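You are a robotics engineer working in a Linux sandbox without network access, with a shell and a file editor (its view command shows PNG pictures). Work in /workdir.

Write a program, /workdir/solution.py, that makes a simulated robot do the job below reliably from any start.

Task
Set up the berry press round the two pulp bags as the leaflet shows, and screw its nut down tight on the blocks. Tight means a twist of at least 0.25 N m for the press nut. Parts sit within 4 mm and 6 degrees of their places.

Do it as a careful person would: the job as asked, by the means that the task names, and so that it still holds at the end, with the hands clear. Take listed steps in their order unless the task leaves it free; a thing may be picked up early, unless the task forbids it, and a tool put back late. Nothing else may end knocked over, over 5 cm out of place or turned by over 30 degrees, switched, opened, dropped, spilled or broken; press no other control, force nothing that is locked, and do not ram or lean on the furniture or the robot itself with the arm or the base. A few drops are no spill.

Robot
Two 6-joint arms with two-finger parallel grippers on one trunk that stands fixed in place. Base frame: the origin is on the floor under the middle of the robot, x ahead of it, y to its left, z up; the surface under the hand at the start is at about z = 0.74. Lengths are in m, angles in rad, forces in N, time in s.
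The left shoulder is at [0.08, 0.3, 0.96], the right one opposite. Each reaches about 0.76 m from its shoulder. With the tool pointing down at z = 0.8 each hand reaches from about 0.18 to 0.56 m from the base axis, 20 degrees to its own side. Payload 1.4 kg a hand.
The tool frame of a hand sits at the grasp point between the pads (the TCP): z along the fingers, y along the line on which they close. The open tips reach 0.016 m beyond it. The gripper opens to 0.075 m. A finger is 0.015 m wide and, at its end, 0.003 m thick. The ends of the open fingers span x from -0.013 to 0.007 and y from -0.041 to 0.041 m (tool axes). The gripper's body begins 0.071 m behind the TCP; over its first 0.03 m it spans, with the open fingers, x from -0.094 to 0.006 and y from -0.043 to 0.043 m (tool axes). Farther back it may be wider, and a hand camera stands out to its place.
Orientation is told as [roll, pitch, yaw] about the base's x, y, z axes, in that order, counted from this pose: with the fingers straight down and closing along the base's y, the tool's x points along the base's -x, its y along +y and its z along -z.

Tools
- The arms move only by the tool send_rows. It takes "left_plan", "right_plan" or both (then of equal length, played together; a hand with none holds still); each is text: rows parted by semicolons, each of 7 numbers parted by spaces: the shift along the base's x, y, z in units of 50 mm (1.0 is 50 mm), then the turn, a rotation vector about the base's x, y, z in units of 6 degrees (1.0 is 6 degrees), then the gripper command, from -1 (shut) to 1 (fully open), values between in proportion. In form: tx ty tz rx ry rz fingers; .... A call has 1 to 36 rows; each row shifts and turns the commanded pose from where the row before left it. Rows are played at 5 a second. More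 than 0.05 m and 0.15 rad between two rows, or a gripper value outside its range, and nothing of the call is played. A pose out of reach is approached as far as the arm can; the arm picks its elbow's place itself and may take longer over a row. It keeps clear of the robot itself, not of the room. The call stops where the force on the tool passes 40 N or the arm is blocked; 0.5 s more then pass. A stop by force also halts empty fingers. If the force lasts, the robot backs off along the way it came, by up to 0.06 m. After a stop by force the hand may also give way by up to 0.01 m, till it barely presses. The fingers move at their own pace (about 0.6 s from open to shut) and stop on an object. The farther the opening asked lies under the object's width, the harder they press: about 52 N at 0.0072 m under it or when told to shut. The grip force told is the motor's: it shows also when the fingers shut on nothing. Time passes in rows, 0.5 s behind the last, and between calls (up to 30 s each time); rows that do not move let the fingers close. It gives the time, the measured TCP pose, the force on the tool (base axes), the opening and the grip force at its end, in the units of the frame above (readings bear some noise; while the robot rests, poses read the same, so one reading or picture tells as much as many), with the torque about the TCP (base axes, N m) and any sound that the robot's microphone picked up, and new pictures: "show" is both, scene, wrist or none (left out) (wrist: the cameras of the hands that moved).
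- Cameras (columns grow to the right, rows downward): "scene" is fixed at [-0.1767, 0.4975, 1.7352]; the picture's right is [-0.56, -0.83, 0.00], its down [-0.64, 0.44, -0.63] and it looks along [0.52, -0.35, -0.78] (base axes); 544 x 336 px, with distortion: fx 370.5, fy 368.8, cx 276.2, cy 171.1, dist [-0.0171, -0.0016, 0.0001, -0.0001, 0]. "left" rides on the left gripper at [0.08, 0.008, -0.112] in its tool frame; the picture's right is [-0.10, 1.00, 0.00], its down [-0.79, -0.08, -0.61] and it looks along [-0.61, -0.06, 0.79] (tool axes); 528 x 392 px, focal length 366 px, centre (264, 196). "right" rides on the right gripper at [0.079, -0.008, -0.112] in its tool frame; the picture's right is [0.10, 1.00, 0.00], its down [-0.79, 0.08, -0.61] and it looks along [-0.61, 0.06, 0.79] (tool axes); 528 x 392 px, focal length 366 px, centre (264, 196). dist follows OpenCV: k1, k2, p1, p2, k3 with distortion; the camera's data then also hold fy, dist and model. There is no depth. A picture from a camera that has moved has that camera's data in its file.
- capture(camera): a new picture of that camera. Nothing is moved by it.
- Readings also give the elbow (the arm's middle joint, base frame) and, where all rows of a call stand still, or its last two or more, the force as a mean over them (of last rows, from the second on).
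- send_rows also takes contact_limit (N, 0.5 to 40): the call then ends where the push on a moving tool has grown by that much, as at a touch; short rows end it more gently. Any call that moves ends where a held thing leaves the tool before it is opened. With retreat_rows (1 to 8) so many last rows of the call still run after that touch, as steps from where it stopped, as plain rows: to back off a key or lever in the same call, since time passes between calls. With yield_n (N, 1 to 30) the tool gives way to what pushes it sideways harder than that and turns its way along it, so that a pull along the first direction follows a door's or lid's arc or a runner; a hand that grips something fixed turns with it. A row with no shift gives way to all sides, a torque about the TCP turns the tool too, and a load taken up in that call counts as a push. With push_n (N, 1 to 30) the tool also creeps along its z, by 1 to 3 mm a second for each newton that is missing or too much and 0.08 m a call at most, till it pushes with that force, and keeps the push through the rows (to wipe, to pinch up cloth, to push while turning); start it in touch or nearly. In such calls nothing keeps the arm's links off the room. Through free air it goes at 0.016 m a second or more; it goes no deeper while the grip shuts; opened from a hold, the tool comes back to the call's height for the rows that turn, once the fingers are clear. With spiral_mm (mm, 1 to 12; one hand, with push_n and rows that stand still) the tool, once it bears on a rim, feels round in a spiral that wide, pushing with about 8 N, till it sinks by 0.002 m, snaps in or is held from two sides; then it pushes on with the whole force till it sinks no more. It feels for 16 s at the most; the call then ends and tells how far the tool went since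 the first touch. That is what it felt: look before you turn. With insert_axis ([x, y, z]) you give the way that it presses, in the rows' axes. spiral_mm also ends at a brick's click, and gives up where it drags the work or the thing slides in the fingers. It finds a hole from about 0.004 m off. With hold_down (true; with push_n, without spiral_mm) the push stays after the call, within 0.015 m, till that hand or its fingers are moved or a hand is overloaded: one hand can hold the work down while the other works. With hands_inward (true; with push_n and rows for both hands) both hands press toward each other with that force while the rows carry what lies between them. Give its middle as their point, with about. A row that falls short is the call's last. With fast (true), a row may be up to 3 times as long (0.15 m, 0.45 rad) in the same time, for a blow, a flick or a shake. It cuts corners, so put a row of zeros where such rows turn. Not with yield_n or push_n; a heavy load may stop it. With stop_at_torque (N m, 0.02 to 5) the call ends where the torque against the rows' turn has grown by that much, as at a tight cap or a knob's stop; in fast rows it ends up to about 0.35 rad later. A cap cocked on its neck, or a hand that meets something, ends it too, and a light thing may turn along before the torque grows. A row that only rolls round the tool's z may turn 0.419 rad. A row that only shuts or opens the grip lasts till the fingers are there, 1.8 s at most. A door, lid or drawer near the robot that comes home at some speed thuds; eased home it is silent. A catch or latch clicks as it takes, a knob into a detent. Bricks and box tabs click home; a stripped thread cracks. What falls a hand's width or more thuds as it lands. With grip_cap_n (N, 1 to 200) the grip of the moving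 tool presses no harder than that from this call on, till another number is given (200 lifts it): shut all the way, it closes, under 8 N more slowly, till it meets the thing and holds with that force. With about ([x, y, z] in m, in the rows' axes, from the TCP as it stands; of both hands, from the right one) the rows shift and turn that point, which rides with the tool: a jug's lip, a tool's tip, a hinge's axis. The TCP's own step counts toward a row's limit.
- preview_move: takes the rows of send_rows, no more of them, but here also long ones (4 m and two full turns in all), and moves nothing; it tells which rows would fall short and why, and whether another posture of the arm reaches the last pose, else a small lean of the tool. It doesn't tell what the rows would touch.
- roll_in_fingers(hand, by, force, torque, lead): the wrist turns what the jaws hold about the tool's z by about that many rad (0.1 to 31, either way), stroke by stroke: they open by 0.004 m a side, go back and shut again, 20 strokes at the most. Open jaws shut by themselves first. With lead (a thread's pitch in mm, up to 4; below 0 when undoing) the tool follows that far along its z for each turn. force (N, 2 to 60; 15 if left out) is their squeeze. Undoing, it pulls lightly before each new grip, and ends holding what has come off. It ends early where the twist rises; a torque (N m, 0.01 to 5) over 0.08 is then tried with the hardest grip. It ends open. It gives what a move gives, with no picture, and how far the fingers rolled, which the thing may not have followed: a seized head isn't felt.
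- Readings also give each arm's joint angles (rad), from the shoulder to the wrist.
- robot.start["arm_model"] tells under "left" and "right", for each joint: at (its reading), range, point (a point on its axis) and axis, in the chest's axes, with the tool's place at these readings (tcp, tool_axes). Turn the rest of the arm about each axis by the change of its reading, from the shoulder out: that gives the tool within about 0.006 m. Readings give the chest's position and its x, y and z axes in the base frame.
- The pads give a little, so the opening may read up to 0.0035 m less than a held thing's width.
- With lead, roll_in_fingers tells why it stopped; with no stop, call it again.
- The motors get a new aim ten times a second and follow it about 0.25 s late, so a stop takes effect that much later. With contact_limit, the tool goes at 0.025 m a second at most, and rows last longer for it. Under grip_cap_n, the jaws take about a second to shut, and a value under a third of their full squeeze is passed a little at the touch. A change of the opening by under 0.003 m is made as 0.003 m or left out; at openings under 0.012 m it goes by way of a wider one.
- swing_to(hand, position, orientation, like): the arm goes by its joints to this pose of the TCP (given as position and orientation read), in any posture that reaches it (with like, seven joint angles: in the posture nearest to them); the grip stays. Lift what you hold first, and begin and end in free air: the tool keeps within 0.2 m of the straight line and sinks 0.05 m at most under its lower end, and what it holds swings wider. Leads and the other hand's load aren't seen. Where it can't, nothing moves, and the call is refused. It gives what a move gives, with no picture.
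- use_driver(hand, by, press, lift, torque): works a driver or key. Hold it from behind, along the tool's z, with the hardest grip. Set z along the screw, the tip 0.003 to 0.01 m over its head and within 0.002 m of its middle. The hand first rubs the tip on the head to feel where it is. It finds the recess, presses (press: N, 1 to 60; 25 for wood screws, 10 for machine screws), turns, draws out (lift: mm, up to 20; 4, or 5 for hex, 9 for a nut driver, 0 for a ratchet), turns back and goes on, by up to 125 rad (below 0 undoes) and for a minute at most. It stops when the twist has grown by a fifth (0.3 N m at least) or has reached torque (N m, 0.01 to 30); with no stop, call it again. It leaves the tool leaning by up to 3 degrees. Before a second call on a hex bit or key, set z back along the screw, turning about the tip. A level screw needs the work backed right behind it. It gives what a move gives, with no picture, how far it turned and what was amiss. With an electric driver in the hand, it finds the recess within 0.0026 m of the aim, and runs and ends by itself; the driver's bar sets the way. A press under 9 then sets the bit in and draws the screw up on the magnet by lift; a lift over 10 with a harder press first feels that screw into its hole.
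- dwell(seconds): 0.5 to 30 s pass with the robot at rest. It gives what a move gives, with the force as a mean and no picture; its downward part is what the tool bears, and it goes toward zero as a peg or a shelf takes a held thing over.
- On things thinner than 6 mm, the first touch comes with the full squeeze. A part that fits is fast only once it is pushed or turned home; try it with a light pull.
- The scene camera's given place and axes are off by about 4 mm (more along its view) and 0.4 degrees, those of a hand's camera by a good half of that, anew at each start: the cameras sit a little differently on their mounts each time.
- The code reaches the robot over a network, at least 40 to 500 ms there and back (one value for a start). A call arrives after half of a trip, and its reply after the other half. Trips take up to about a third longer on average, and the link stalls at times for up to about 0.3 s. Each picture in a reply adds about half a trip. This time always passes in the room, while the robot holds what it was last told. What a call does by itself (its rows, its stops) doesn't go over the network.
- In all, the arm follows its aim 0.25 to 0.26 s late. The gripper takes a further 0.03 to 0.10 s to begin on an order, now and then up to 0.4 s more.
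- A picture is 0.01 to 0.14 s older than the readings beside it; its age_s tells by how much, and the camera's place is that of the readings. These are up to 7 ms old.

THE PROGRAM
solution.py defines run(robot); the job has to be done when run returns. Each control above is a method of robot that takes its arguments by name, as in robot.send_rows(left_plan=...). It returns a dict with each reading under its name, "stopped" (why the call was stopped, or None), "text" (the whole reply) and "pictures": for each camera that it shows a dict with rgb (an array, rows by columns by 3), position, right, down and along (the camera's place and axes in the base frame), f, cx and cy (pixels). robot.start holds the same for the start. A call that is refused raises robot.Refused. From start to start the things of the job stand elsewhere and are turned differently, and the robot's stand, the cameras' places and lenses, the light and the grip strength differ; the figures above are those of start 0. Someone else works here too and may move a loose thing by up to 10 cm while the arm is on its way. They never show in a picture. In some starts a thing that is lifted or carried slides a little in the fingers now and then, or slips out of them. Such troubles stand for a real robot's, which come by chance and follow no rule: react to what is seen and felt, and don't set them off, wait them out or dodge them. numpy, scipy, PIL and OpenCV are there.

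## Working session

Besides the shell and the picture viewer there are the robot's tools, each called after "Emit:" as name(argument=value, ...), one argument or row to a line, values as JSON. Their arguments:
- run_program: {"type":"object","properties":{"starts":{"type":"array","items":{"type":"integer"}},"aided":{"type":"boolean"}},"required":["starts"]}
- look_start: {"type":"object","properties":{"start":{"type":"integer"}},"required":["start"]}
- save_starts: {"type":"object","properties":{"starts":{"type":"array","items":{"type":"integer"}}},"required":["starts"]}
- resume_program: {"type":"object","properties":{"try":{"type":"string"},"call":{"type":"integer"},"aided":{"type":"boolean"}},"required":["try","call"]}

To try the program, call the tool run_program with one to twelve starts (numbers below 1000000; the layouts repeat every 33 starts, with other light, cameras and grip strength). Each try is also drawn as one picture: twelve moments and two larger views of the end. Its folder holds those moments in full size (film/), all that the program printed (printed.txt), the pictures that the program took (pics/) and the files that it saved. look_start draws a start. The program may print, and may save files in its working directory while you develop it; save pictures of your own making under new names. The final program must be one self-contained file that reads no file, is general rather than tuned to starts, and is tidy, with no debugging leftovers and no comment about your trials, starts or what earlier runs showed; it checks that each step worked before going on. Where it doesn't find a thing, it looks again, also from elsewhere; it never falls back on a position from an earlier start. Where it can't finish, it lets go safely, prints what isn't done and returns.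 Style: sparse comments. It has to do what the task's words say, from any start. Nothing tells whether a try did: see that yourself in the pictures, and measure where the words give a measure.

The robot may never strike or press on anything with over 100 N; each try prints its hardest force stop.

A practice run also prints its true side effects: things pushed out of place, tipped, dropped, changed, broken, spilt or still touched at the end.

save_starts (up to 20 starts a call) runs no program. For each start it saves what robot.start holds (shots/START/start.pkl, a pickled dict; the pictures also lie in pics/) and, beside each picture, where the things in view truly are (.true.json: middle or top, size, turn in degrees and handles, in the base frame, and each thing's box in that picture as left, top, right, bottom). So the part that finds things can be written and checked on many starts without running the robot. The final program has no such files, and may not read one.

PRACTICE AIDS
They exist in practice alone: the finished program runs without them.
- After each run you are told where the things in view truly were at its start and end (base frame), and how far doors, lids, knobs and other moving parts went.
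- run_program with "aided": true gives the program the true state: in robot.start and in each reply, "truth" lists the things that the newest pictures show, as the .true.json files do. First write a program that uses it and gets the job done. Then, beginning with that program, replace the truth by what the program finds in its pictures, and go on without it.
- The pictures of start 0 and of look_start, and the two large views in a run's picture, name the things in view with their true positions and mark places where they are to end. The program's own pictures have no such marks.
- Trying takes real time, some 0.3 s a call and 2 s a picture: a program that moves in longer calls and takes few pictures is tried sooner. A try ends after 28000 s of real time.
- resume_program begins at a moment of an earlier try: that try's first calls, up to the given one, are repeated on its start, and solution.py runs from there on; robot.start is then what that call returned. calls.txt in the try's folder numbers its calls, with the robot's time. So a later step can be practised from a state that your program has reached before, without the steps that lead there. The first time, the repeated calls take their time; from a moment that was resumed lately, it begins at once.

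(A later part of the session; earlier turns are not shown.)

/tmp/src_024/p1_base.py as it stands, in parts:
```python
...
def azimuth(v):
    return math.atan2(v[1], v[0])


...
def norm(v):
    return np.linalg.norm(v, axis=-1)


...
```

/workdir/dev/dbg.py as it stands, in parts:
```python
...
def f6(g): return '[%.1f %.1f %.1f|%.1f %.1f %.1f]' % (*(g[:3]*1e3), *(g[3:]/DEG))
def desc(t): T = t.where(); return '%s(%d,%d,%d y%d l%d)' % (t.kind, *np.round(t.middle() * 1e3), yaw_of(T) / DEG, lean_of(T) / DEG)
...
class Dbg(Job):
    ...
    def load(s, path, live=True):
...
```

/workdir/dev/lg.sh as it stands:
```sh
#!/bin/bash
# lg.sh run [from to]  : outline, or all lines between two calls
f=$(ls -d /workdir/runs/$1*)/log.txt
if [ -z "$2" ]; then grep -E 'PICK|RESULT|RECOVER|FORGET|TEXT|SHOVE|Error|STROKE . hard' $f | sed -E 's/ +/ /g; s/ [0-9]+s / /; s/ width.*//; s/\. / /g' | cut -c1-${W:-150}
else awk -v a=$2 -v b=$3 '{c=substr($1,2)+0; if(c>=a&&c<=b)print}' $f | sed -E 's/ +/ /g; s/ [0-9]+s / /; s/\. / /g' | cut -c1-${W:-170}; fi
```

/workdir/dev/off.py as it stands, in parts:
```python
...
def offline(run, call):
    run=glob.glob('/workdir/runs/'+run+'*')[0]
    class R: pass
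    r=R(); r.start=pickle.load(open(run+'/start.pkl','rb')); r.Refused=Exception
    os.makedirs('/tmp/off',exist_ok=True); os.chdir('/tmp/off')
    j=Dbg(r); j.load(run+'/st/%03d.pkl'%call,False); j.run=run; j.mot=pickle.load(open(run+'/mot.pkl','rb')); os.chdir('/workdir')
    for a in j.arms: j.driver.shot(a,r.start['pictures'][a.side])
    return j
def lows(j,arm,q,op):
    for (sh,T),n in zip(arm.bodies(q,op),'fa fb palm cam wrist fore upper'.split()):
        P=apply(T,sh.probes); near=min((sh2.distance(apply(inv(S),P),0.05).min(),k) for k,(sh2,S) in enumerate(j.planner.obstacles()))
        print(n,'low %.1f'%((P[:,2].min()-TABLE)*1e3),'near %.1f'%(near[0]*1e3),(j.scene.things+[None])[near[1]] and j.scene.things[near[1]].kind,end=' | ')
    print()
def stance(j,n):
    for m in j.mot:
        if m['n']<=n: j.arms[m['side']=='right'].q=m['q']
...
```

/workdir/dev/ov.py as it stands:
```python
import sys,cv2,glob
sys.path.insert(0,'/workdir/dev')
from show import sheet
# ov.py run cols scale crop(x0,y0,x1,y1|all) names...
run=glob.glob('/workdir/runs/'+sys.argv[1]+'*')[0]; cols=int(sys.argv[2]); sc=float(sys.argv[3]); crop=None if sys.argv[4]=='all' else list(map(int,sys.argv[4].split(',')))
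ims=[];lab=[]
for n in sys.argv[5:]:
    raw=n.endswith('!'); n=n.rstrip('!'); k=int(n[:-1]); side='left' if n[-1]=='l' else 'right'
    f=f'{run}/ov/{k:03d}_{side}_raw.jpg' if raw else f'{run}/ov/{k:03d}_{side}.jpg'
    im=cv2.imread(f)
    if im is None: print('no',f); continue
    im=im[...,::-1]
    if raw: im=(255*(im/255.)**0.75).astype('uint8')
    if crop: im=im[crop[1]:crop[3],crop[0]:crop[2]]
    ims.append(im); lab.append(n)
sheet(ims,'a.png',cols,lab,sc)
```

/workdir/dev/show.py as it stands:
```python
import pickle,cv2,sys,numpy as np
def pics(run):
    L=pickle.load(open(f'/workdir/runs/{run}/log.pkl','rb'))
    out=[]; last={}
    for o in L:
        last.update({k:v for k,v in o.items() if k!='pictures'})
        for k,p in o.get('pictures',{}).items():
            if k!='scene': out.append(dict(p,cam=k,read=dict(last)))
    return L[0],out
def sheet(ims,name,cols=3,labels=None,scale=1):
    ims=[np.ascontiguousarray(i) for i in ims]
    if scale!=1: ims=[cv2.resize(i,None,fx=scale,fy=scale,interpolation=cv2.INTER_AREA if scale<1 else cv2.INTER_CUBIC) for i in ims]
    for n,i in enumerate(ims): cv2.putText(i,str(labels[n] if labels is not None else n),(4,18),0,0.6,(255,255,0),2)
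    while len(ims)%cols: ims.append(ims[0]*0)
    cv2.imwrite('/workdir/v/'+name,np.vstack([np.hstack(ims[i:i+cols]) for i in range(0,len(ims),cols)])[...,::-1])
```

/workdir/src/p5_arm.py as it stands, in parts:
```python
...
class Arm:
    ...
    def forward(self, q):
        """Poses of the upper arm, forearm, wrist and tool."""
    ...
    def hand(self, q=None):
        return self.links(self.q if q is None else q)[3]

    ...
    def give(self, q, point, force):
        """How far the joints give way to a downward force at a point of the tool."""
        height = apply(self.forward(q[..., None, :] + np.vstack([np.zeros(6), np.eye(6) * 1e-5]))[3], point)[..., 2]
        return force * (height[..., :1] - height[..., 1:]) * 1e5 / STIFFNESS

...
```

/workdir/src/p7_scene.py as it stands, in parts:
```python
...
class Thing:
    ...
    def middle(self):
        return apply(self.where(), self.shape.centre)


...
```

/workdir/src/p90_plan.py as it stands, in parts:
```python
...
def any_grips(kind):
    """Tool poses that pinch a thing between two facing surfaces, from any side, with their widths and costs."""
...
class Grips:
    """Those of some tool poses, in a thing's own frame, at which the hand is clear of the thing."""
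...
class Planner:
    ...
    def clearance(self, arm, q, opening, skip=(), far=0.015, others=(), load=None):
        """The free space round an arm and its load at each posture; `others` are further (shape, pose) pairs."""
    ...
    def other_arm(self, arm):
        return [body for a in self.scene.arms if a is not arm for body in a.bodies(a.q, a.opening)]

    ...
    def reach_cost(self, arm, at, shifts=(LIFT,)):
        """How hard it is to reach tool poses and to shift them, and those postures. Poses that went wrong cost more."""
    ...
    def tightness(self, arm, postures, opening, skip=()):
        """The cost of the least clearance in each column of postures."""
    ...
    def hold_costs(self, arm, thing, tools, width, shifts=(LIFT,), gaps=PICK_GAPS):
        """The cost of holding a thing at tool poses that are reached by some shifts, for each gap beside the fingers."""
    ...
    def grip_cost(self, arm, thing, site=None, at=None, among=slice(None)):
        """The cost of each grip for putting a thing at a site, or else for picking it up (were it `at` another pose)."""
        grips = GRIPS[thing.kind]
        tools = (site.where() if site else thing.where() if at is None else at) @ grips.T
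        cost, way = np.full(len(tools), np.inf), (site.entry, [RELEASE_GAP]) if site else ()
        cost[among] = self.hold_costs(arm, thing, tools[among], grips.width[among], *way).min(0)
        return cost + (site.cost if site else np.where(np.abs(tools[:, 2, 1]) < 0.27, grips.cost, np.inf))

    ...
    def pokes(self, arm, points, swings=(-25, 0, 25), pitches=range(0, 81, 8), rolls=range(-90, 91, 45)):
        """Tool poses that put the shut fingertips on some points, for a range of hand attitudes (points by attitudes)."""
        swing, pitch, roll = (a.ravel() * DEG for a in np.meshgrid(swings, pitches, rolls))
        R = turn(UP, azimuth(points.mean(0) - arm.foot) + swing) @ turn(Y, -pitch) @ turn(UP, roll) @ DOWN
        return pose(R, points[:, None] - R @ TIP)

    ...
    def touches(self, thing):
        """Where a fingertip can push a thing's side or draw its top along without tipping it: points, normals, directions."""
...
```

```bash
cd /workdir; export OMP_NUM_THREADS=1 OPENBLAS_NUM_THREADS=1; cat > dev/t14.py <<'E'
exec(open('/workdir/dev/off.py').read())
run=sys.argv[1]; calls=list(map(int,sys.argv[2:]))
st=sorted(int(os.path.basename(f)[:3]) for f in glob.glob('/workdir/runs/'+run+'*/st/[0-9]*.pkl'))
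j=offline(run,max(s for s in st if s<calls[0]))
for m in j.mot:
    if m['n'] in calls:
        a=j.arms[m['side']=='right']; stance(j,m['n']-1)
        print('call',m['n'],m['side'],'rows',len(m['cmd']),'pre q',m['pre'][0],'cmd',m['pre'][1],'\n  goal',m['cmd'][-1],'got',m['q'],'F',m['F'])
        T=a.hand(m['q']); print('  hand at',T[:3,3],'z axis',T[:3,2]); lows(j,a,m['q'],0.03)
        k=np.argmin(norm(m['cmd']-m['q'])); print('  nearest row',k,m['cmd'][k]-m['q'])
        print('  clear along',np.round(j.planner.clearance(a,m['cmd'],0.03,(),0.06,j.planner.other_arm(a))*1e3))
E
python3 dev/t14.py 026_start109 71;  python3 dev/t14.py 026_start109 105; python3 dev/t14.py 026_start108 203 204; python3 dev/t14.py 026_start108 156; python3 dev/t14.py 026_start109 307 308
```

```text
call 71 right rows 29 pre q [ 0.469 -0.116  1.823  1.304  1.833  1.43 ] cmd [ 0.473 -0.115  1.822  1.3    1.841  1.441] 
  goal [ 0.032  1.309  0.434  1.008  0.74  -1.064] got [ 0.037  1.224  0.482  1.007  0.775 -0.967] F [-5.22, 2.8, 38.63]
  hand at [ 0.636 -0.2    0.862] z axis [ 0.242  0.713 -0.658]
fa low 106.1 near 43.0 bag | fb low 104.7 near 42.4 bag | palm low 161.7 near 50.0 press | cam low 123.7 near 32.2 half | wrist low 242.5 near 50.0 press | fore low 265.5 near 50.0 press | upper low 169.0 near 19.1 None | 
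  nearest row 23 [0.013 0.027 0.009 0.013 0.009 0.003]
  clear along [60. 60. 60. 60. 60. 60. 60. 60. 60. 60. 60. 60. 60. 60. 60. 60. 60. 60. 60. 60. 60. 46. 32. 16. 16. 13. 13. 13. 13.]
call 105 right rows 26 pre q [ 0.01   1.212  0.571  0.857  0.814 -0.913] cmd [ 0.01   1.241  0.536  0.889  0.801 -0.909] 
  goal [ 0.831  1.246  0.568  0.604  0.918 -0.59 ] got [ 0.736  1.027  0.445  1.022  1.011 -0.593] F [8.8, 4.6, -1.9]
  hand at [0.462 0.127 0.965] z axis [ 0.018  0.7   -0.714]
fa low 208.2 near 50.0 press | fb low 207.9 near 50.0 press | palm low 270.7 near 50.0 press | cam low 237.3 near 50.0 press | wrist low 361.5 near 50.0 press | fore low 305.2 near 50.0 press | upper low 165.9 near 16.1 None | 
  nearest row 15 [ 0.008 -0.024  0.    -0.022 -0.01   0.032]
  clear along [25. 24. 33. 43. 55. 60. 60. 60. 50. 40. 45. 54. 40. 39. 48. 60. 60. 45. 44. 53. 28. 19. 19. 19. 19. 19.]
call 203 right rows 22 pre q [ 0.915  1.024  0.785  0.707  0.897 -1.541] cmd [ 0.925  0.97   0.924  0.597  0.929 -1.538] 
  goal [ 1.167  1.205  0.807  0.047  1.322 -0.139] got [ 0.915  1.154  0.408  0.893  0.882 -1.575] F [-4.4, -4.3, 0.0]
  hand at [0.416 0.239 0.93 ] z axis [-0.233  0.733 -0.639]
fa low 167.4 near 50.0 press | fb low 185.2 near 50.0 press | palm low 207.8 near 50.0 press | cam low 208.0 near 50.0 press | wrist low 307.2 near 50.0 press | fore low 275.3 near 50.0 press | upper low 168.0 near 18.4 None | 
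  nearest row 3 [ 0.016 -0.065  0.137 -0.077  0.022 -0.004]
  clear along [53. 60. 60. 60. 60. 60. 52. 43. 39. 40. 47. 49. 47. 45. 41. 38. 35. 32. 31. 31. 31. 31.]
call 204 right rows 30 pre q [ 0.915  1.154  0.408  0.893  0.882 -1.575] cmd [ 0.915  1.154  0.408  0.893  0.882 -1.575] 
  goal [-0.201 -0.083  1.712  1.369  1.4   -0.6  ] got [ 0.911  1.172  0.524  0.936  0.876 -1.571] F [5.3, 5.4, 0.7]
  hand at [0.4   0.216 0.874] z axis [-0.309  0.646 -0.699]
fa low 112.0 near 50.0 press | fb low 125.1 near 50.0 press | palm low 161.8 near 50.0 press | cam low 153.1 near 25.0 half | wrist low 256.4 near 50.0 press | fore low 274.7 near 50.0 press | upper low 168.3 near 18.6 None | 
  nearest row 0 [-0.011 -0.036 -0.099 -0.03   0.018  0.017]
  clear along [60. 60. 60. 60. 60. 56. 47. 34. 23. 30. 48. 60. 60. 60. 60. 60. 60. 60. 60. 60. 60. 60. 60. 60. 60. 60. 60. 60. 60. 60.]
call 156 right rows 18 pre q [0.753 0.93  0.612 1.344 1.62  0.866] cmd [0.753 0.931 0.621 1.443 1.621 0.863] 
  goal [1.299 0.978 1.217 0.285 2.401 0.892] got [1.267 0.981 1.167 0.389 2.334 0.904] F [1.4, 8.4, -1.8]
  hand at [0.34  0.198 0.811] z axis [ 0.773  0.099 -0.626]
fa low 54.9 near 18.9 board | fb low 56.4 near 31.8 board | palm low 109.2 near 50.0 press | cam low 67.0 near 18.8 None | wrist low 195.1 near 50.0 press | fore low 243.3 near 50.0 press | upper low 166.4 near 16.6 None | 
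  nearest row 12 [-0.018 -0.008 -0.02   0.001 -0.014 -0.01 ]
  clear along [48. 60. 60. 60. 55. 42. 41. 50. 58. 59. 54. 40. 28. 20. 18. 18. 18. 18.]
call 307 right rows 18 pre q [0.674 0.659 1.109 1.168 1.642 0.649] cmd [0.665 0.658 1.14  1.154 1.618 0.659] 
  goal [1.242 0.767 1.661 0.    2.303 0.828] got [1.231 0.746 1.625 0.064 2.301 0.784] F [0.6, -0.3, 2.8]
  hand at [0.331 0.148 0.821] z axis [ 0.801  0.16  -0.577]
fa low 65.2 near 29.5 board | fb low 66.1 near 33.7 board | palm low 115.8 near 50.0 press | cam low 67.0 near 10.4 None | wrist low 203.2 near 50.0 press | fore low 245.4 near 50.0 press | upper low 164.5 near 15.0 None | 
  nearest row 13 [-0.005  0.007  0.024 -0.031 -0.013  0.033]
  clear along [33. 35. 39. 45. 53. 60. 54. 47. 51. 60. 47. 35. 20. 13. 16. 16. 16. 16.]
call 308 right rows 10 pre q [1.231 0.746 1.625 0.064 2.301 0.784] cmd [1.231 0.746 1.625 0.064 2.301 0.784] 
  goal [1.231 0.654 1.56  0.225 2.301 0.784] got [1.232 0.745 1.622 0.068 2.306 0.788] F [0.7, 0.7, -3.5]
  hand at [0.332 0.148 0.823] z axis [ 0.804  0.158 -0.574]
fa low 67.0 near 31.4 board | fb low 67.8 near 35.2 board | palm low 117.4 near 50.0 press | cam low 68.2 near 10.4 None | wrist low 204.6 near 50.0 press | fore low 246.7 near 50.0 press | upper low 164.5 near 15.1 None | 
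  nearest row 0 [-0.001 -0.008 -0.001  0.014 -0.005 -0.004]
  clear along [10. 10. 11. 10. 10. 10. 10. 10. 10. 10.]
```

```bash
cd /workdir; export OMP_NUM_THREADS=1 OPENBLAS_NUM_THREADS=1; cat > /tmp/a.py <<'E'
exec(open('/workdir/dev/off.py').read())
j=offline('026_start108',6); a=j.arms[1]
print('straight',a.straight,a.lengths,a.limits.T)
for m in j.mot:
    if m['side']=='right' and (m['n'] in (1,3,6,141,153,155,156,157,158,160,163,170,175,190,195,203,204,205,206,210,212,215,250,300)):
        print(m['n'],'q3 %.2f'%m['q'][2],'bias',np.round(m['pre'][2]*1e3),'q-cmd',np.round((m['q']-m['cmd'][-1])*1e3),f6(gap(a.forward(m['cmd'][-1])[3],a.forward(m['q'])[3])))
E
python3 /tmp/a.py; python3 dev/ov.py 026_start109 3 0.8 all 44r 48r 97r 100r 104r 97r!
```

```text
straight 0.23994779797014298 (np.float64(0.020000000000000004), np.float64(0.2640403946368813), np.float64(0.2522771888221367), np.float64(0.07398047024861985)) [[-2.583 -1.536  0.39  -1.536  0.25  -2.059]
 [ 3.019  2.059  3.054  1.536  2.892  2.059]]
1 q3 1.72 bias [0. 0. 0. 0. 0. 0.] q-cmd [ 3.  1.  4. -9. 12. 13.] [1.0 -0.9 -1.1|-0.6 0.0 -0.6]
3 q3 1.59 bias [ 1.  1.  1.  1. -2.  2.] q-cmd [ 5.  3. -3. 14. 10. 19.] [-2.9 -0.6 -1.1|-0.1 0.7 -0.9]
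6 q3 1.82 bias [ 1.  4. -6.  3. -2.  2.] q-cmd [ 5.  6. -7. 13. -5. -2.] [-2.2 1.4 0.1|-0.1 0.7 0.5]
141 q3 0.67 bias [ 3. -5.  0.  6.  1. -0.] q-cmd [  2.   8. -16. -27.  -3.  -5.] [5.8 7.2 0.7|1.5 -1.3 0.4]
153 q3 0.61 bias [ 2.  5. -7.  5. -1.  6.] q-cmd [  0.  -1. -10. -97.  -3.   3.] [18.1 17.8 4.9|4.4 -4.4 -0.1]
156 q3 1.17 bias [  1.   4.  -9. -30.  -2.   5.] q-cmd [-32.   3. -50. 103. -67.  12.] [7.0 -7.1 -0.5|-1.7 4.0 0.1]
157 q3 1.06 bias [0. 0. 0. 0. 0. 0.] q-cmd [ -1.   2.  -2. -36.   6.  -4.] [3.6 5.8 3.9|1.7 -0.9 -0.1]
158 q3 1.67 bias [ -1.  -1.  -2. -13.   3.  -2.] q-cmd [  5.   9. -45.  14. -13.  35.] [5.8 3.6 9.3|0.8 -1.0 -1.5]
160 q3 1.43 bias [  1.   4. -30.  13. -15.  16.] q-cmd [ -2.  32. -85.  53. -36.  27.] [4.2 4.3 7.1|2.4 -0.5 -1.0]
163 q3 1.25 bias [ -2.  30. -30.  30. -25.  14.] q-cmd [ -5.  22. -54.  27. -18.   1.] [3.4 2.9 6.8|1.1 0.1 -0.0]
203 q3 0.41 bias [ -4.  29. -30.  30. -23.  10.] q-cmd [ -252.   -52.  -399.   846.  -440. -1436.] [97.0 -99.0 96.9|-6.0 -45.6 48.2]
204 q3 0.52 bias [0. 0. 0. 0. 0. 0.] q-cmd [ 1113.  1255. -1187.  -433.  -523.  -971.] [85.4 584.6 -133.1|28.0 -42.6 118.2]
205 q3 1.74 bias [0. 0. 0. 0. 0. 0.] q-cmd [-17.   2.  30. -24. -17. -16.] [0.1 -1.8 -7.9|0.9 0.1 0.1]
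206 q3 1.72 bias [-9. -0. 16. -8. -5. -3.] q-cmd [-14.  -1.  31. -23. -17. -14.] [-0.5 -1.1 -7.6|0.9 0.1 0.1]
210 q3 1.28 bias [ -0.  -5.  29. -14.   1.  10.] q-cmd [-11.  -7.  42. -29.  -9. -13.] [0.9 -2.6 -8.2|0.2 0.3 0.3]
215 q3 0.78 bias [ -5.  -2.  24. -23. -12.   3.] q-cmd [ -5.   6.  31. -18. -20.   1.] [-1.5 -4.3 -13.3|-0.7 1.0 0.6]
250 q3 0.68 bias [-4.  5. 19. -8. -9. -3.] q-cmd [ -3. -12.  43. -26.  -9.  -4.] [-0.6 -0.8 -4.8|0.3 0.3 0.2]
no /workdir/runs/026_start109/ov/044_right.jpg
no /workdir/runs/026_start109/ov/048_right.jpg[ WARN:0@0.010] global loadsave.cpp:275 findDecoder imread_('/workdir/runs/026_start109/ov/044_right.jpg'): can't open/read file: check file path/integrity
[ WARN:0@0.010] global loadsave.cpp:275 findDecoder imread_('/workdir/runs/026_start109/ov/048_right.jpg'): can't open/read file: check file path/integrity
```

View /workdir/v/a.png

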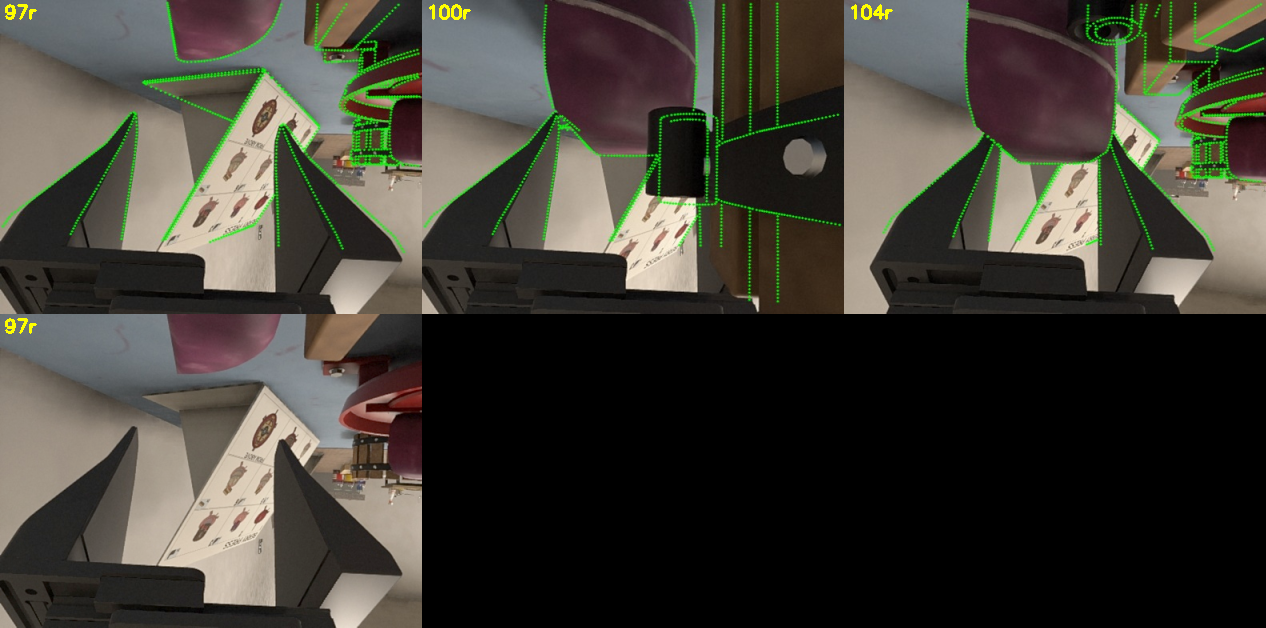

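```bash
cd /workdir; export OMP_NUM_THREADS=1 OPENBLAS_NUM_THREADS=1; dev/lg.sh 026_start108 135 154 | grep -v -E 'see|trial' | cut -c1-110; python3 dev/t14.py 026_start108 153; cat > /tmp/a.py <<'E'
exec(open('/workdir/dev/off.py').read())
for run in sorted(glob.glob('/workdir/runs/02[56]_*')):
    mot=pickle.load(open(run+'/mot.pkl','rb')); out=[]
    for m in mot:
        e=m['q']-m['cmd'][-1]
        if np.abs(e).max()>0.06 and m['n']<300: out.append('%d%s:%d(%d)'%(m['n'],m['side'][0],np.abs(e).argmax()+1,e[np.abs(e).argmax()]*1e3))
    print(run[-8:],' '.join(out[:14]))
E
python3 /tmp/a.py
```

```text
c135 move l 1 [-0.9 1.7 1.1|0.2 -0.1 -0.1] F [ 3 -0 2.] op 0.0
c136 move r 1 [-4.1 -1.1 1.2|-0.3 0.9 0.0] F [4 0 0.] op 53.5
c137 move r 4 [0.9 0.4 -0.2|0.1 -0.2 0.2] F [-3 -1 0.] op 53.5
c138 move r 4 [-0.1 -0.4 0.6|0.1 -0.1 0.2] F [-2 -1 3.] op 53.5
c140 move r 4 [-0.0 -0.1 0.4|0.1 -0.1 0.1] F [ 2 1 -4.] op 33.7
c140 PUT staple -1 [0.403 0.025 0.841] cost 0.0
c141 move r 3 [6.4 6.4 -3.0|1.2 -1.1 -0.3] F [-4 -4 -5.] op 33.7
c142 move l 1 [1.3 -0.7 1.6|0.1 0.0 -0.2] F [-1 2 2.] op 0.0
c144 move r 4 [-1.9 -1.7 -1.4|-0.4 0.6 -0.3] F [6 5 0.] op 33.7
c146 move r 4 [0.7 0.7 3.2|0.1 -0.1 -0.1] F [2 2 0.] op 33.7
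c147 move r 4 [-1.3 -1.8 -2.0|-0.4 0.4 -0.2] F [8 8 2.] op 33.7
c148 move r 4 [-1.9 -1.4 -2.3|-0.3 0.5 -0.0] F [7 7 2.] op 33.7
c149 move r 4 [0.5 -0.7 -0.3|-0.0 0.0 -0.0] F [7 8 0.] op 33.7
c150 let go [0.0 0.0 5.9|0.1 0.3 0.0]
c151 move r 1 [0.4 -0.8 2.2|0.0 0.0 0.1] F [-7 -6 -4.] op 33.7
c153 move r 4 [18.2 14.7 1.7|3.8 -4.3 0.1] F [-9 -8 -5.] op 42.6
c154 RESULT staple [0.9 -0.1 -0.4|-0.2 0.1 -0.2] misfit 0.26
c154 PICK board(348,218,758 y99 l0) right grip [34 13 33.] tilt 56 width 17.2
call 153 right rows 13 pre q [0.755 0.882 0.878 1.228 1.619 0.869] cmd [0.754 0.878 0.892 1.215 1.621 0.865] 
  goal [0.753 0.931 0.621 1.443 1.621 0.863] got [0.753 0.931 0.611 1.346 1.618 0.866] F [-8.84, -8.01, -5.22]
  hand at [0.416 0.042 0.935] z axis [ 0.152  0.065 -0.986]
fa low 179.7 near 46.0 half | fb low 177.4 near 43.0 half | palm low 261.1 near 50.0 press | cam low 286.7 near 50.0 press | wrist low 336.2 near 50.0 press | fore low 327.2 near 50.0 press | upper low 167.0 near 17.1 None | 
  nearest row 7 [-0.    -0.008  0.043  0.073  0.003 -0.003]
  clear along [12. 14. 19. 24. 28. 33. 37. 40. 41. 41. 41. 41. 41.]
_start12 46r:4(-147) 48r:4(-158)
_start21 215r:4(-198) 231r:4(-157) 233r:4(-65) 246r:4(-186) 248r:4(-62) 262r:4(-155) 265r:4(-139)
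_start26 
_start66 75l:6(353)
start100 77r:6(3604)
start104 288l:4(62)
start105 140l:6(2243)
start107 
start108 153r:4(-97) 156r:4(103) 160r:3(-85) 161r:3(-80) 162r:3(-170) 192r:3(-139) 203r:6(-1436) 204r:2(1254) 230r:4(-64) 254r:4(-65) 255r:4(-62) 256r:4(-64) 257r:4(-65) 258r:4(-73)
start109 71r:6(97) 78r:3(-81) 95r:3(-84) 97r:3(60) 98r:3(107) 99r:3(117) 100r:3(82) 102r:4(-67) 103r:3(61) 105r:4(418) 129r:3(-65) 137r:4(74) 162l:4(64) 192l:4(72)
start110 
start112 195l:3(759) 244r:4(-84) 246r:4(-113)
start113 
start114 
start121 55r:4(-135) 92r:4(61) 95r:4(62)
start126 39r:4(-165) 41r:4(-164)
```

```bash
cd /workdir; export OMP_NUM_THREADS=1 OPENBLAS_NUM_THREADS=1; cat > /tmp/a.py <<'E'
exec(open('/workdir/dev/off.py').read())
rows=[]
for run in sorted(glob.glob('/workdir/runs/02[3456]_*')):
    mot=pickle.load(open(run+'/mot.pkl','rb')); out=[]
    for m in mot:
        e=m['q']-m['cmd'][-1]
        if e[3]<-0.08 and np.abs(np.delete(e,3)).max()<0.06: print(run[-8:],m['n'],m['side'][0],'cmd',m['cmd'][-1],'got4 %.3f'%m['q'][3],'pre4 %.3f'%m['pre'][0][3],len(m['cmd']), m['load'])
        rows.append((m['side']=='right',*m['q'],m['cmd'][-1][3]))
R=np.array(rows)
for s in (0,1):
    r=R[R[:,0]==s]; print(s,np.sort(r[:,4])[-8:], np.sort(r[:,7])[-8:], (r[:,7]>1.4).sum())
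E
python3 /tmp/a.py
```

```text
_start22 124 r cmd [ 0.215  0.889  1.282  0.745  1.561 -0.017] got4 0.629 pre4 0.948 24 None
_start22 141 r cmd [ 0.301  0.877  1.312  0.869  1.512 -1.15 ] got4 0.757 pre4 1.100 25 None
_start22 153 r cmd [0.119 0.851 1.363 0.743 1.429 0.252] got4 0.653 pre4 0.926 22 None
_start22 241 r cmd [0.055 0.702 1.661 0.484 1.362 0.24 ] got4 0.379 pre4 0.611 18 None
_start27 149 r cmd [ 0.141  0.535  2.252 -0.483  1.493 -0.115] got4 -0.596 pre4 0.142 67 None
_start12 46 r cmd [ 0.27   1.181  0.985  0.457  1.64  -1.446] got4 0.310 pre4 0.364 16 None
_start12 48 r cmd [ 0.11   0.744  1.824  0.023  1.548 -1.588] got4 -0.136 pre4 0.310 45 None
_start21 215 r cmd [0.067 1.59  0.605 0.027 1.108 1.233] got4 -0.171 pre4 -0.127 18 None
_start21 231 r cmd [0.06  1.575 0.639 0.01  1.1   1.23 ] got4 -0.148 pre4 -0.123 17 None
_start21 246 r cmd [0.056 1.573 0.637 0.015 1.095 1.228] got4 -0.171 pre4 -0.134 17 None
_start21 262 r cmd [0.024 1.614 0.544 0.08  1.021 1.177] got4 -0.076 pre4 -0.074 17 None
_start21 265 r cmd [-0.092  0.96   2.036 -0.763  0.916  1.101] got4 -0.903 pre4 -0.076 75 None
start104 395 r cmd [ 0.343  0.47   1.42   0.879  1.186 -0.804] got4 0.795 pre4 0.838 4 None
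start104 396 r cmd [ 0.354  0.437  1.469  0.859  1.187 -0.792] got4 0.761 pre4 0.795 4 None
start104 397 r cmd [ 0.366  0.41   1.509  0.842  1.181 -0.78 ] got4 0.725 pre4 0.761 4 None
start104 398 r cmd [ 0.375  0.39   1.538  0.83   1.182 -0.771] got4 0.707 pre4 0.725 4 None
start104 399 r cmd [ 0.387  0.37   1.567  0.816  1.186 -0.758] got4 0.677 pre4 0.707 4 None
start108 153 r cmd [0.753 0.931 0.621 1.443 1.621 0.863] got4 1.346 pre4 1.228 13 None
start121 55 r cmd [ 0.164  0.742  1.621  0.343  1.521 -0.83 ] got4 0.208 pre4 0.513 28 None
start126 39 r cmd [ 0.481  1.332  0.771  0.412  1.711 -1.422] got4 0.247 pre4 0.313 17 None
start126 41 r cmd [ 0.259  0.78   1.882 -0.177  1.561 -1.592] got4 -0.342 pre4 0.247 57 None
start126 377 l cmd [-0.644  0.572  1.29   0.808  1.104 -0.782] got4 0.726 pre4 0.755 4 None
0 [1.451 1.455 1.456 1.461 1.462 1.462 1.471 1.489] [1.475 1.477 1.477 1.479 1.479 1.48  1.482 1.482] 125
1 [1.455 1.457 1.458 1.459 1.465 1.473 1.474 1.487] [1.467 1.468 1.47  1.47  1.471 1.473 1.486 1.491] 116
```

```bash
cd /workdir; grep FOUND runs/026_start109/log.txt | head -5 | grep -o -E '^c[0-9]+|half\([^)]*\)|bag\([^)]*\)' | tr '\n' ' '; echo; echo == 110; W=130 dev/lg.sh 026_start110 | tail -12; echo == 121; W=150 dev/lg.sh 026_start121 | head -24; echo == 100;  dev/lg.sh 026_start100 74 102 | grep -v trial | cut -c1-140 | head -12;  grep FOUND runs/026_start100/log.txt | tail -1 | grep -o -E 'half\([^)]*\)|^.{50}'
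```

```text
c6 bag(617,-159,771 y178 l0) bag(523,103,771 y69 l0) half(503,336,788 y-47 l0) half(527,-293,788 y-95 l0) c55 bag(488,6,817 y85 l1) bag(626,-196,772 y173 l1) half(503,335,788 y-47 l0) half(527,-294,788 y-94 l0) c69 bag(488,6,817 y85 l1) bag(635,-205,772 y162 l1) half(503,335,788 y-47 l0) half(527,-294,788 y-95 l0) c78 bag(488,6,817 y85 l1) bag(641,-203,772 y162 l2) half(503,335,788 y-47 l0) half(527,-296,788 y-94 l0) c95 bag(488,6,817 y85 l1) bag(644,-219,772 y155 l2) half(503,335,788 y-47 l0) half(527,-296,788 y-94 l0) 
== 110
c229 RESULT block [2.3 -1.1 -0.2|0.1 -1.3 -4.2] misfit 0.73
c229 SHOVE block(754,-75,753 y-60 l0)
c236 SHOVED True block(738,-41,753 y-48 l0)
c236 FORGET block(738,-41,753 y-48 l0)
c243 SHOVE block(741,-29,753 y-59 l1)
c243 SHOVED False block(741,-29,753 y-59 l1)
c243 RECOVER no way to move a block was found
c251 SHOVE block(741,-29,753 y-59 l0)
c251 SHOVED False block(741,-29,753 y-59 l0)
c251 RECOVER no way to move a block was found
c259 SHOVE block(741,-29,753 y-59 l0)
c259 SHOVED False block(741,-29,753 y-59 l0)
== 121
c0 RECOVER 
c22 PICK bag(505,156,771 y-78 l0) left grip [ 34 -34 50.] tilt 49
c24 FORGET bag(504,156,771 y-78 l0)
c24 RECOVER the bag is not where it was
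c32 PICK bag(590,117,771 y-80 l0) left grip [ 35 -26 59.] tilt 49
c50 RESULT bag [-0.2 -0.1 0.6|-0.2 1.0 0.7] misfit 0.25
c50 SHOVE bag(602,-138,771 y18 l0)
c57 SHOVED True bag(571,-254,771 y18 l0)
c57 FORGET bag(571,-254,771 y18 l0)
c64 SHOVE bag(589,-230,771 y19 l0)
c72 SHOVED True bag(584,-246,771 y28 l0)
c72 FORGET bag(584,-246,771 y28 l0)
c79 PICK bag(587,-248,772 y32 l1) right grip [35 26 59.] tilt 49
c86 RECOVER the right arm has no clear way
c87 RECOVER the right arm has no clear way
c100 RESULT bag [0.1 -0.1 0.3|0.2 1.3 -0.1] stop
c109 PICK bag(520,-213,771 y95 l1) right grip [35 26 50.] tilt 49
c125 RESULT bag [-1.5 0.8 0.3|0.7 1.1 -1.0] misfit 0.27
c125 PICK half(499,371,788 y48 l0) left grip [69 16 98.] tilt 14
c143 RESULT half [-0.5 1.1 0.3|0.2 -0.0 -0.1] misfit 0.29
c143 PICK half(550,-348,787 y-169 l0) right grip [ 69 -16 98.] tilt 14
c163 RESULT half [0.7 0.3 0.6|0.1 -0.0 0.1] misfit 0.25
c163 PICK staple(282,-189,766 y-93 l0) right grip [ 0 -6 49.] tilt 8
c181 RESULT staple [0.1 0.3 -0.2|0.5 0.1 0.1] stop
== 100
c75 move r 4 [0.3 -0.7 0.1|-0.2 -0.3 -0.2] F [ 2 -1 -2.] op 12.2
c75 see r half n383 e0.71 c0.82 [-4.4 2.3 -2.8|1.2 1.1 -5.5] 
c75 see r half n383 e0.71 c0.81 [-3.9 2.5 -4.0|1.2 1.0 -5.6] 
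c75 PUT half -1 [ 0.483 -0.022 0.78 ] cost 0.0
c77 TEXT ['stopped in row 6 (right hand): the held thing left the tool; the commanded pose is now the measured one']
c77 FORGET half(548,-322,948 y7 l3)
c77 RECOVER the half slipped from the right hand
c77 SURVEY
c78 move r 1 [-0.2 -1.2 0.4|-0.0 -0.0 -0.1] F [ 4 -1 2.] op 0.0
c84 FOUND [ 0.225 -0.615 0.925 0.59 ] press(479,-22,836 y0 l0) leaflet(763,216,873 y-84 l0) bag(483,13,817 y86 l1) bag(482,-57,817 y-87 l2) 
c84 SHOVE-UPRIGHT half(736,-384,775 y157 l90)
c84 SHOVED False half(736,-384,775 y157 l90)
c100 640s FOUND [ 0.225 -0.615  0.925  0.59 ] pres
half(483,19,827 y89 l0)
half(736,-384,775 y154 l90)
```

View /workdir/runs/026_start100/film.png

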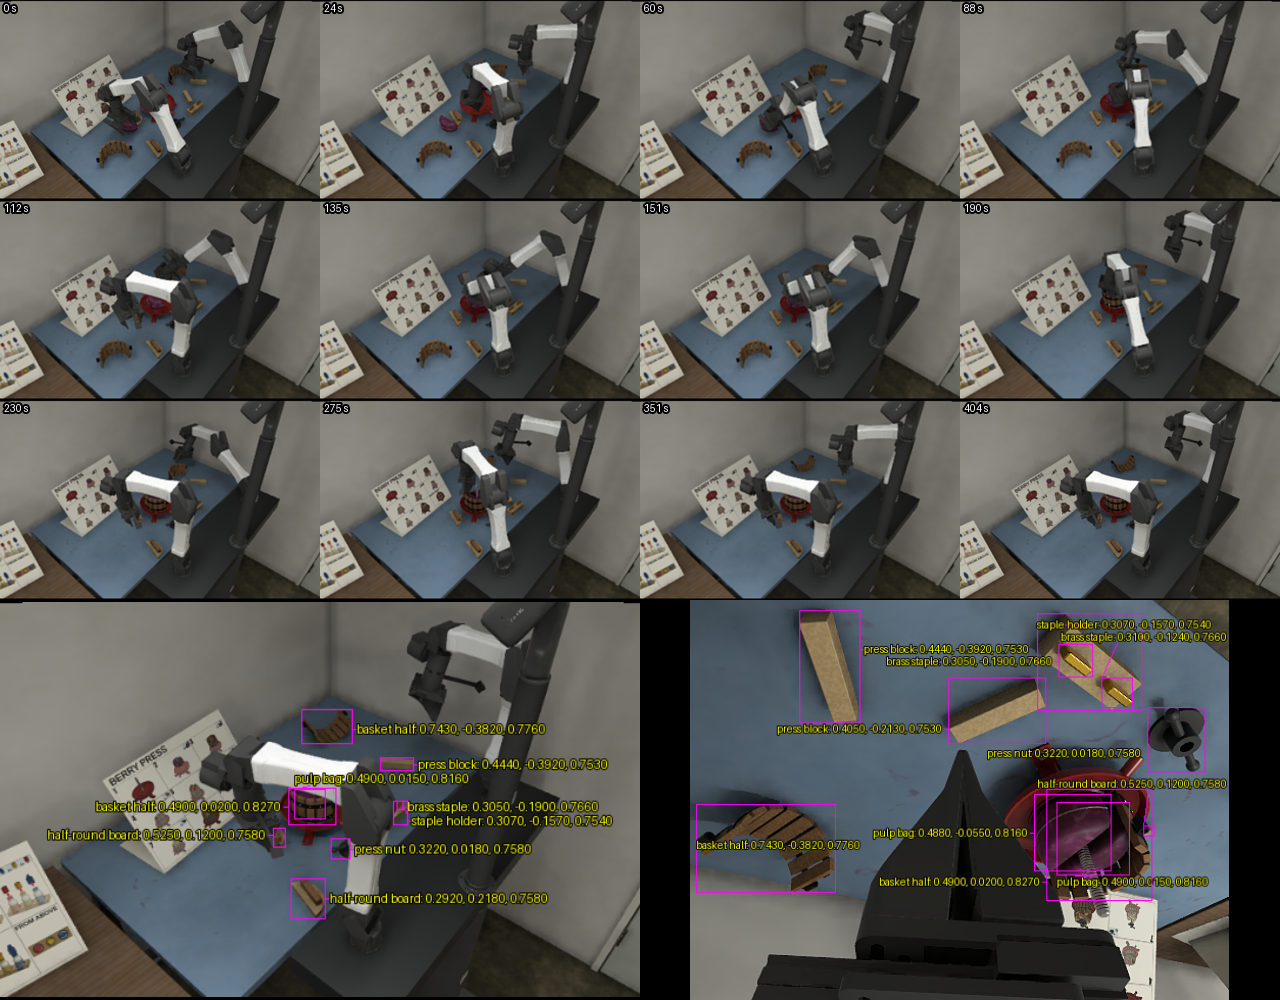

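```bash
cd /workdir; for f in runs/0*/log.txt; do grep -H -B3 -A1 'left the tool' $f | grep -v -E ' see |trial' | sed -E 's/runs\///; s/\/log.txt//; s/ +/ /g; s/ [0-9]+s / /; s/; the commanded.*//' | cut -c1-130 | tail -3; done; grep -h -B1 -E 'RECOVER .*not where it was$' runs/02*/log.txt | grep FORGET | wc -l; ls runs | grep -c -E '^02[2-6]'
```

```text
023_start33-c188 move r 4 [0.4 -0.4 0.1|-0.2 -0.2 -0.1] F [-2. -3. 2.] op 37.0
023_start33:c190 TEXT ['stopped in row 7 (right hand): the held thing left the tool
023_start33-c190 FORGET board(298,176,800 y150 l0)
023_start64-c270 PUT nut 1 [ 0.538 -0.07 0.92 ] cost 0.0
023_start64:c271 TEXT ['heard: thud', 'stopped in row 9 (right hand): the held thing left the tool
023_start64-c271 FORGET nut(383,-20,994 y158 l0)
024_start21-c176 move r 1 [0.0 -1.5 0.4|-0.6 -0.2 -0.0] F [-2. -8. 26.] op 13.7
024_start21:c178 TEXT ['stopped in row 9 (right hand): the held thing left the tool
024_start21-c178 RECOVER the right arm was stopped
024_start66-c206 PUT board 1 [0.496 0.035 0.847] cost 0.0
024_start66:c207 TEXT ['stopped in row 6 (right hand): the held thing left the tool
024_start66-c207 FORGET board(392,217,924 y157 l7)
025_start66-c74 PUT bag 1 [0.496 0.034 0.785] cost 0.0
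025_start66:c75 TEXT ['stopped in row 4 (left hand): the held thing left the tool
025_start66-c75 FORGET bag(503,163,863 y79 l1)
026_start100-c75 PUT half -1 [ 0.483 -0.022 0.78 ] cost 0.0
026_start100:c77 TEXT ['stopped in row 6 (right hand): the held thing left the tool
026_start100-c77 FORGET half(548,-322,948 y7 l3)
026_start105-c139 PUT staple -1 [0.406 0.029 0.841] cost 0.0
026_start105:c140 TEXT ['stopped in row 7 (left hand): the held thing left the tool
026_start105-c140 FORGET staple(346,30,863 y-42 l2)
026_start112-c194 PUT board 1 [0.483 0.03 0.847] cost 0.0
026_start112:c195 TEXT ['heard: thud', 'stopped in row 7 (left hand): the held thing left the tool
026_start112-c195 FORGET board(373,195,899 y66 l1)
19
25
```

View /workdir/runs/026_start105/film.png

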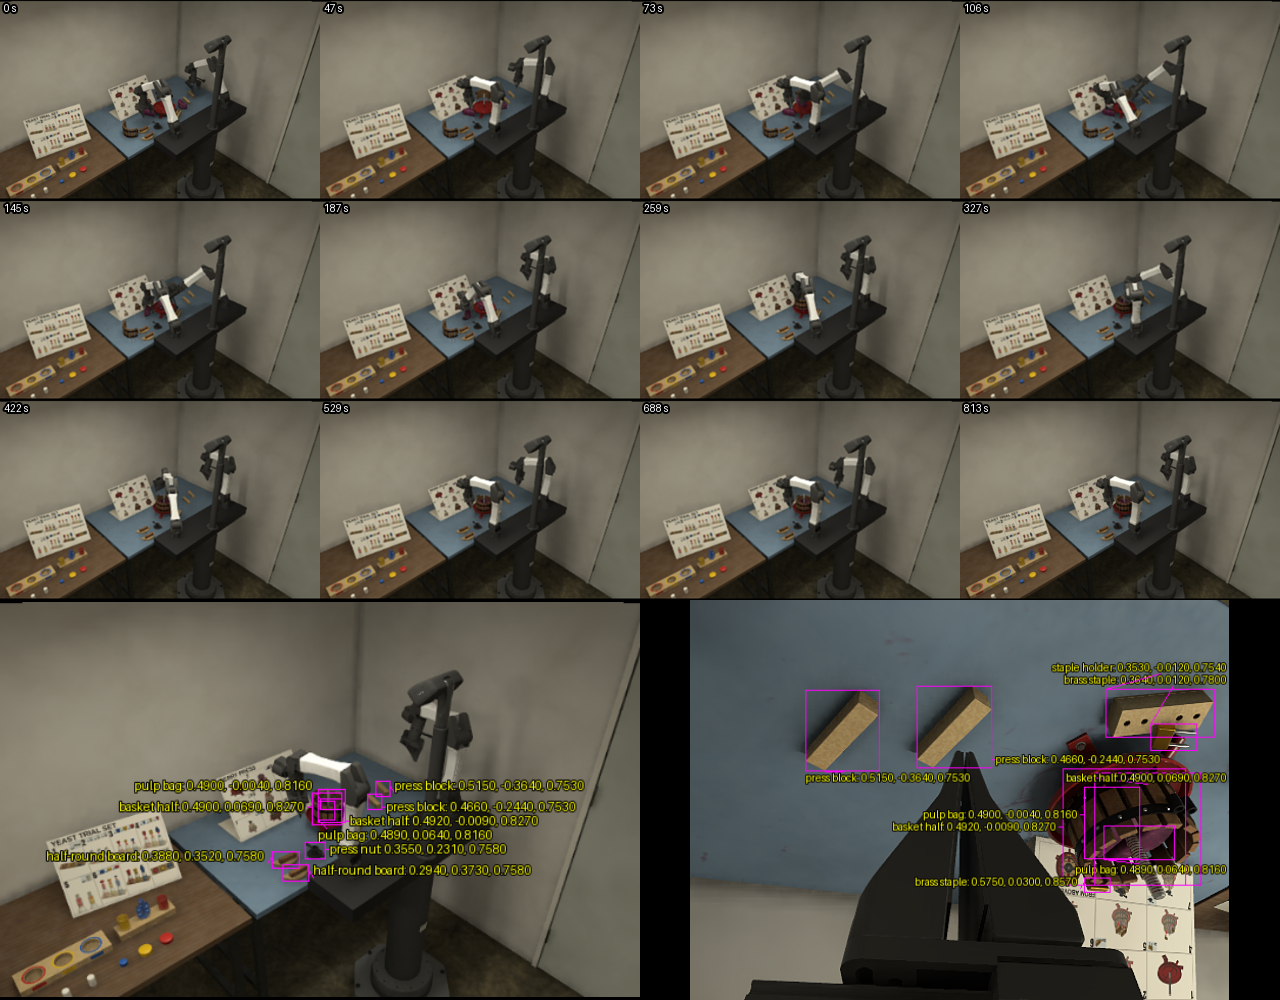

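```bash
cd /workdir; export OMP_NUM_THREADS=1 OPENBLAS_NUM_THREADS=1; ls runs/026_start110/st | tr '\n' ' '; cat > /tmp/a.py <<'E'
exec(open('/workdir/dev/off.py').read())
j=offline('026_start110',229); p=j.planner
t=[t for t in j.scene.of('block') if not t.side][0]; print(desc(t), [desc(x) for x in j.scene.things if not x.side])
for a in j.arms: print(a.side,'radius',norm(t.middle()[:2]-a.foot[:2]), a.foot)
slides=list(p.slides(t)); print(len(slides))
seen=set()
for end,point,normal,shift in slides:
    if normal[2]>0.9 and abs(norm(shift)-0.08)<1e-3:
        arm=j.arms[1]
        tools=p.pokes(arm,np.linspace(point,point+shift,6),pitches=range(8,65,8))
        cost,q=p.reach_cost(arm,tools); c=cost.max(0)
        pressed=q[0]+arm.give(q[0],TIP,0.4*DRAG_FORCE); ok=np.isfinite(c)
        t1=p.tightness(arm,q[:,0][:,ok],0.0,[t]); t2=p.tightness(arm,np.concatenate([pressed,q[1,-1:]])[:,ok],0.0,[t])
        print('top',np.round(point*1e3),'dir %d'%(azimuth(shift)/DEG),'reach',ok.sum(),c.min(),'tight',(c[ok]+t1+t2).min() if ok.any() else None,'grip',min(p.grip_cost(a,t,at=end).min() for a in j.arms))
print('now',min(p.grip_cost(a,t).min() for a in j.arms))
E
python3 /tmp/a.py
```

```text
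006.pkl 026.pkl 046.pkl 065.pkl 085.pkl 103.pkl 124.pkl 144.pkl 161.pkl 171.pkl 189.pkl 207.pkl 229.pkl 243.pkl 251.pkl 259.pkl 261.pkl tour006.pkl tour171.pkl tour243.pkl tour251.pkl tour259.pkl block(754,-75,753 y-60 l0) ['press(544,33,836 y0 l0)', 'leaflet(805,290,873 y-88 l0)', 'holder(344,-101,754 y-79 l0)', 'block(754,-75,753 y-60 l0)', 'nut(359,47,758 y49 l0)']
left radius 0.78875855522494 [0.06 0.3  0.96]
right radius 0.7294470007500133 [ 0.06 -0.3   0.96]
494
top [745. -73. 765.] dir 0 reach 0 inf tight None grip inf
top [745. -77. 765.] dir 14 reach 0 inf tight None grip inf
top [749. -85. 765.] dir 44 reach 0 inf tight None grip inf
top [749. -85. 765.] dir 59 reach 0 inf tight None grip inf
top [752. -87. 765.] dir 75 reach 0 inf tight None grip inf
top [754. -96. 765.] dir 90 reach 3 0.26750630917983476 tight inf grip inf
top [ 766. -120.  765.] dir 105 reach 13 0.0 tight inf grip inf
top [765. -77. 765.] dir 180 reach 8 0.006611421168976966 tight inf grip inf
top [762. -74. 765.] dir -165 reach 10 0.00462746260555549 tight inf grip inf
top [760. -68. 765.] dir -135 reach 11 0.0 tight inf grip inf
top [756. -69. 765.] dir -120 reach 13 0.0 tight inf grip inf
top [757. -62. 765.] dir -105 reach 11 0.0 tight inf grip inf
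top [752. -52. 765.] dir -90 reach 12 0.0 tight inf grip inf
top [746. -38. 765.] dir -75 reach 12 0.0 tight inf grip inf
top [730. -35. 765.] dir -59 reach 11 0.0 tight inf grip inf
top [721. -41. 765.] dir -45 reach 4 0.02622964538634771 tight inf grip inf
top [738. -64. 765.] dir -30 reach 0 inf tight None grip inf
top [741. -69. 765.] dir -14 reach 0 inf tight None grip inf
now inf
```

```bash
cd /workdir; export OMP_NUM_THREADS=1 OPENBLAS_NUM_THREADS=1; cat > /tmp/a.py <<'E'
exec(open('/workdir/dev/off.py').read())
j=offline('026_start100',84); p=j.planner
thing=t=[t for t in j.scene.of('half') if not t.side][0]; print(desc(t), t.T)
t0=time.time()
grips = Grips(thing.kind, any_grips(thing.kind), (0, BACK_OFF / 3, BACK_OFF)); print(len(grips.T), time.time()-t0)
for arm in j.arms:
    tools=t.T@grips.T
    r=p.reach_cost(arm,tools,[tools[:, :3, :3] @ BACK_OFF, LIFT])[0]
    c=p.hold_costs(arm, thing, tools, grips.width, [tools[:, :3, :3] @ BACK_OFF, LIFT], PICK_GAPS).min(0)
    print(arm.side,np.isfinite(r).sum(),np.isfinite(c).sum(),np.sort(c)[:5])
    for k in np.argsort(c)[:min(6,np.isfinite(c).sum())]: print('   ',tools[k,:3,3],'z',tools[k,:3,2],'y',tools[k,:3,1],grips.width[k])
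    c=p.grip_cost(arm,t); print(' usual grips',np.isfinite(c).sum(),c.min())
print(len(list(p.touches(t))), len(list(p.slides(t))))
E
python3 /tmp/a.py
```

```text
half(736,-384,775 y157 l90) [[-0.008  0.392  0.92   0.692]
 [ 0.004  0.92  -0.392 -0.365]
 [-1.    -0.    -0.009  0.816]
 [ 0.     0.     0.     1.   ]]
197 1.1757707595825195
left 0 0 [inf inf inf inf inf]
 usual grips 0 inf
right 30 8 [0.    0.    0.    0.    0.006]
    [ 0.681 -0.438  0.806] z [ 0.727 -0.144 -0.671] y [0.384 0.895 0.225] 0.011263373177951926
    [ 0.683 -0.439  0.805] z [ 0.775 -0.18  -0.606] y [0.384 0.895 0.225] 0.011263373177951931
    [ 0.731 -0.303  0.813] z [ 0.814 -0.422 -0.399] y [ 0.385  0.907 -0.173] 0.010806273381486393
    [ 0.686 -0.442  0.814] z [ 0.709 -0.13  -0.693] y [0.384 0.895 0.225] 0.010859774611064155
    [ 0.725 -0.302  0.81 ] z [ 0.73  -0.414 -0.544] y [ 0.385  0.907 -0.173] 0.011120674668570434
    [ 0.733 -0.306  0.804] z [ 0.828 -0.422 -0.369] y [ 0.385  0.907 -0.173] 0.011516888914948599
 usual grips 0 inf
112 460
```

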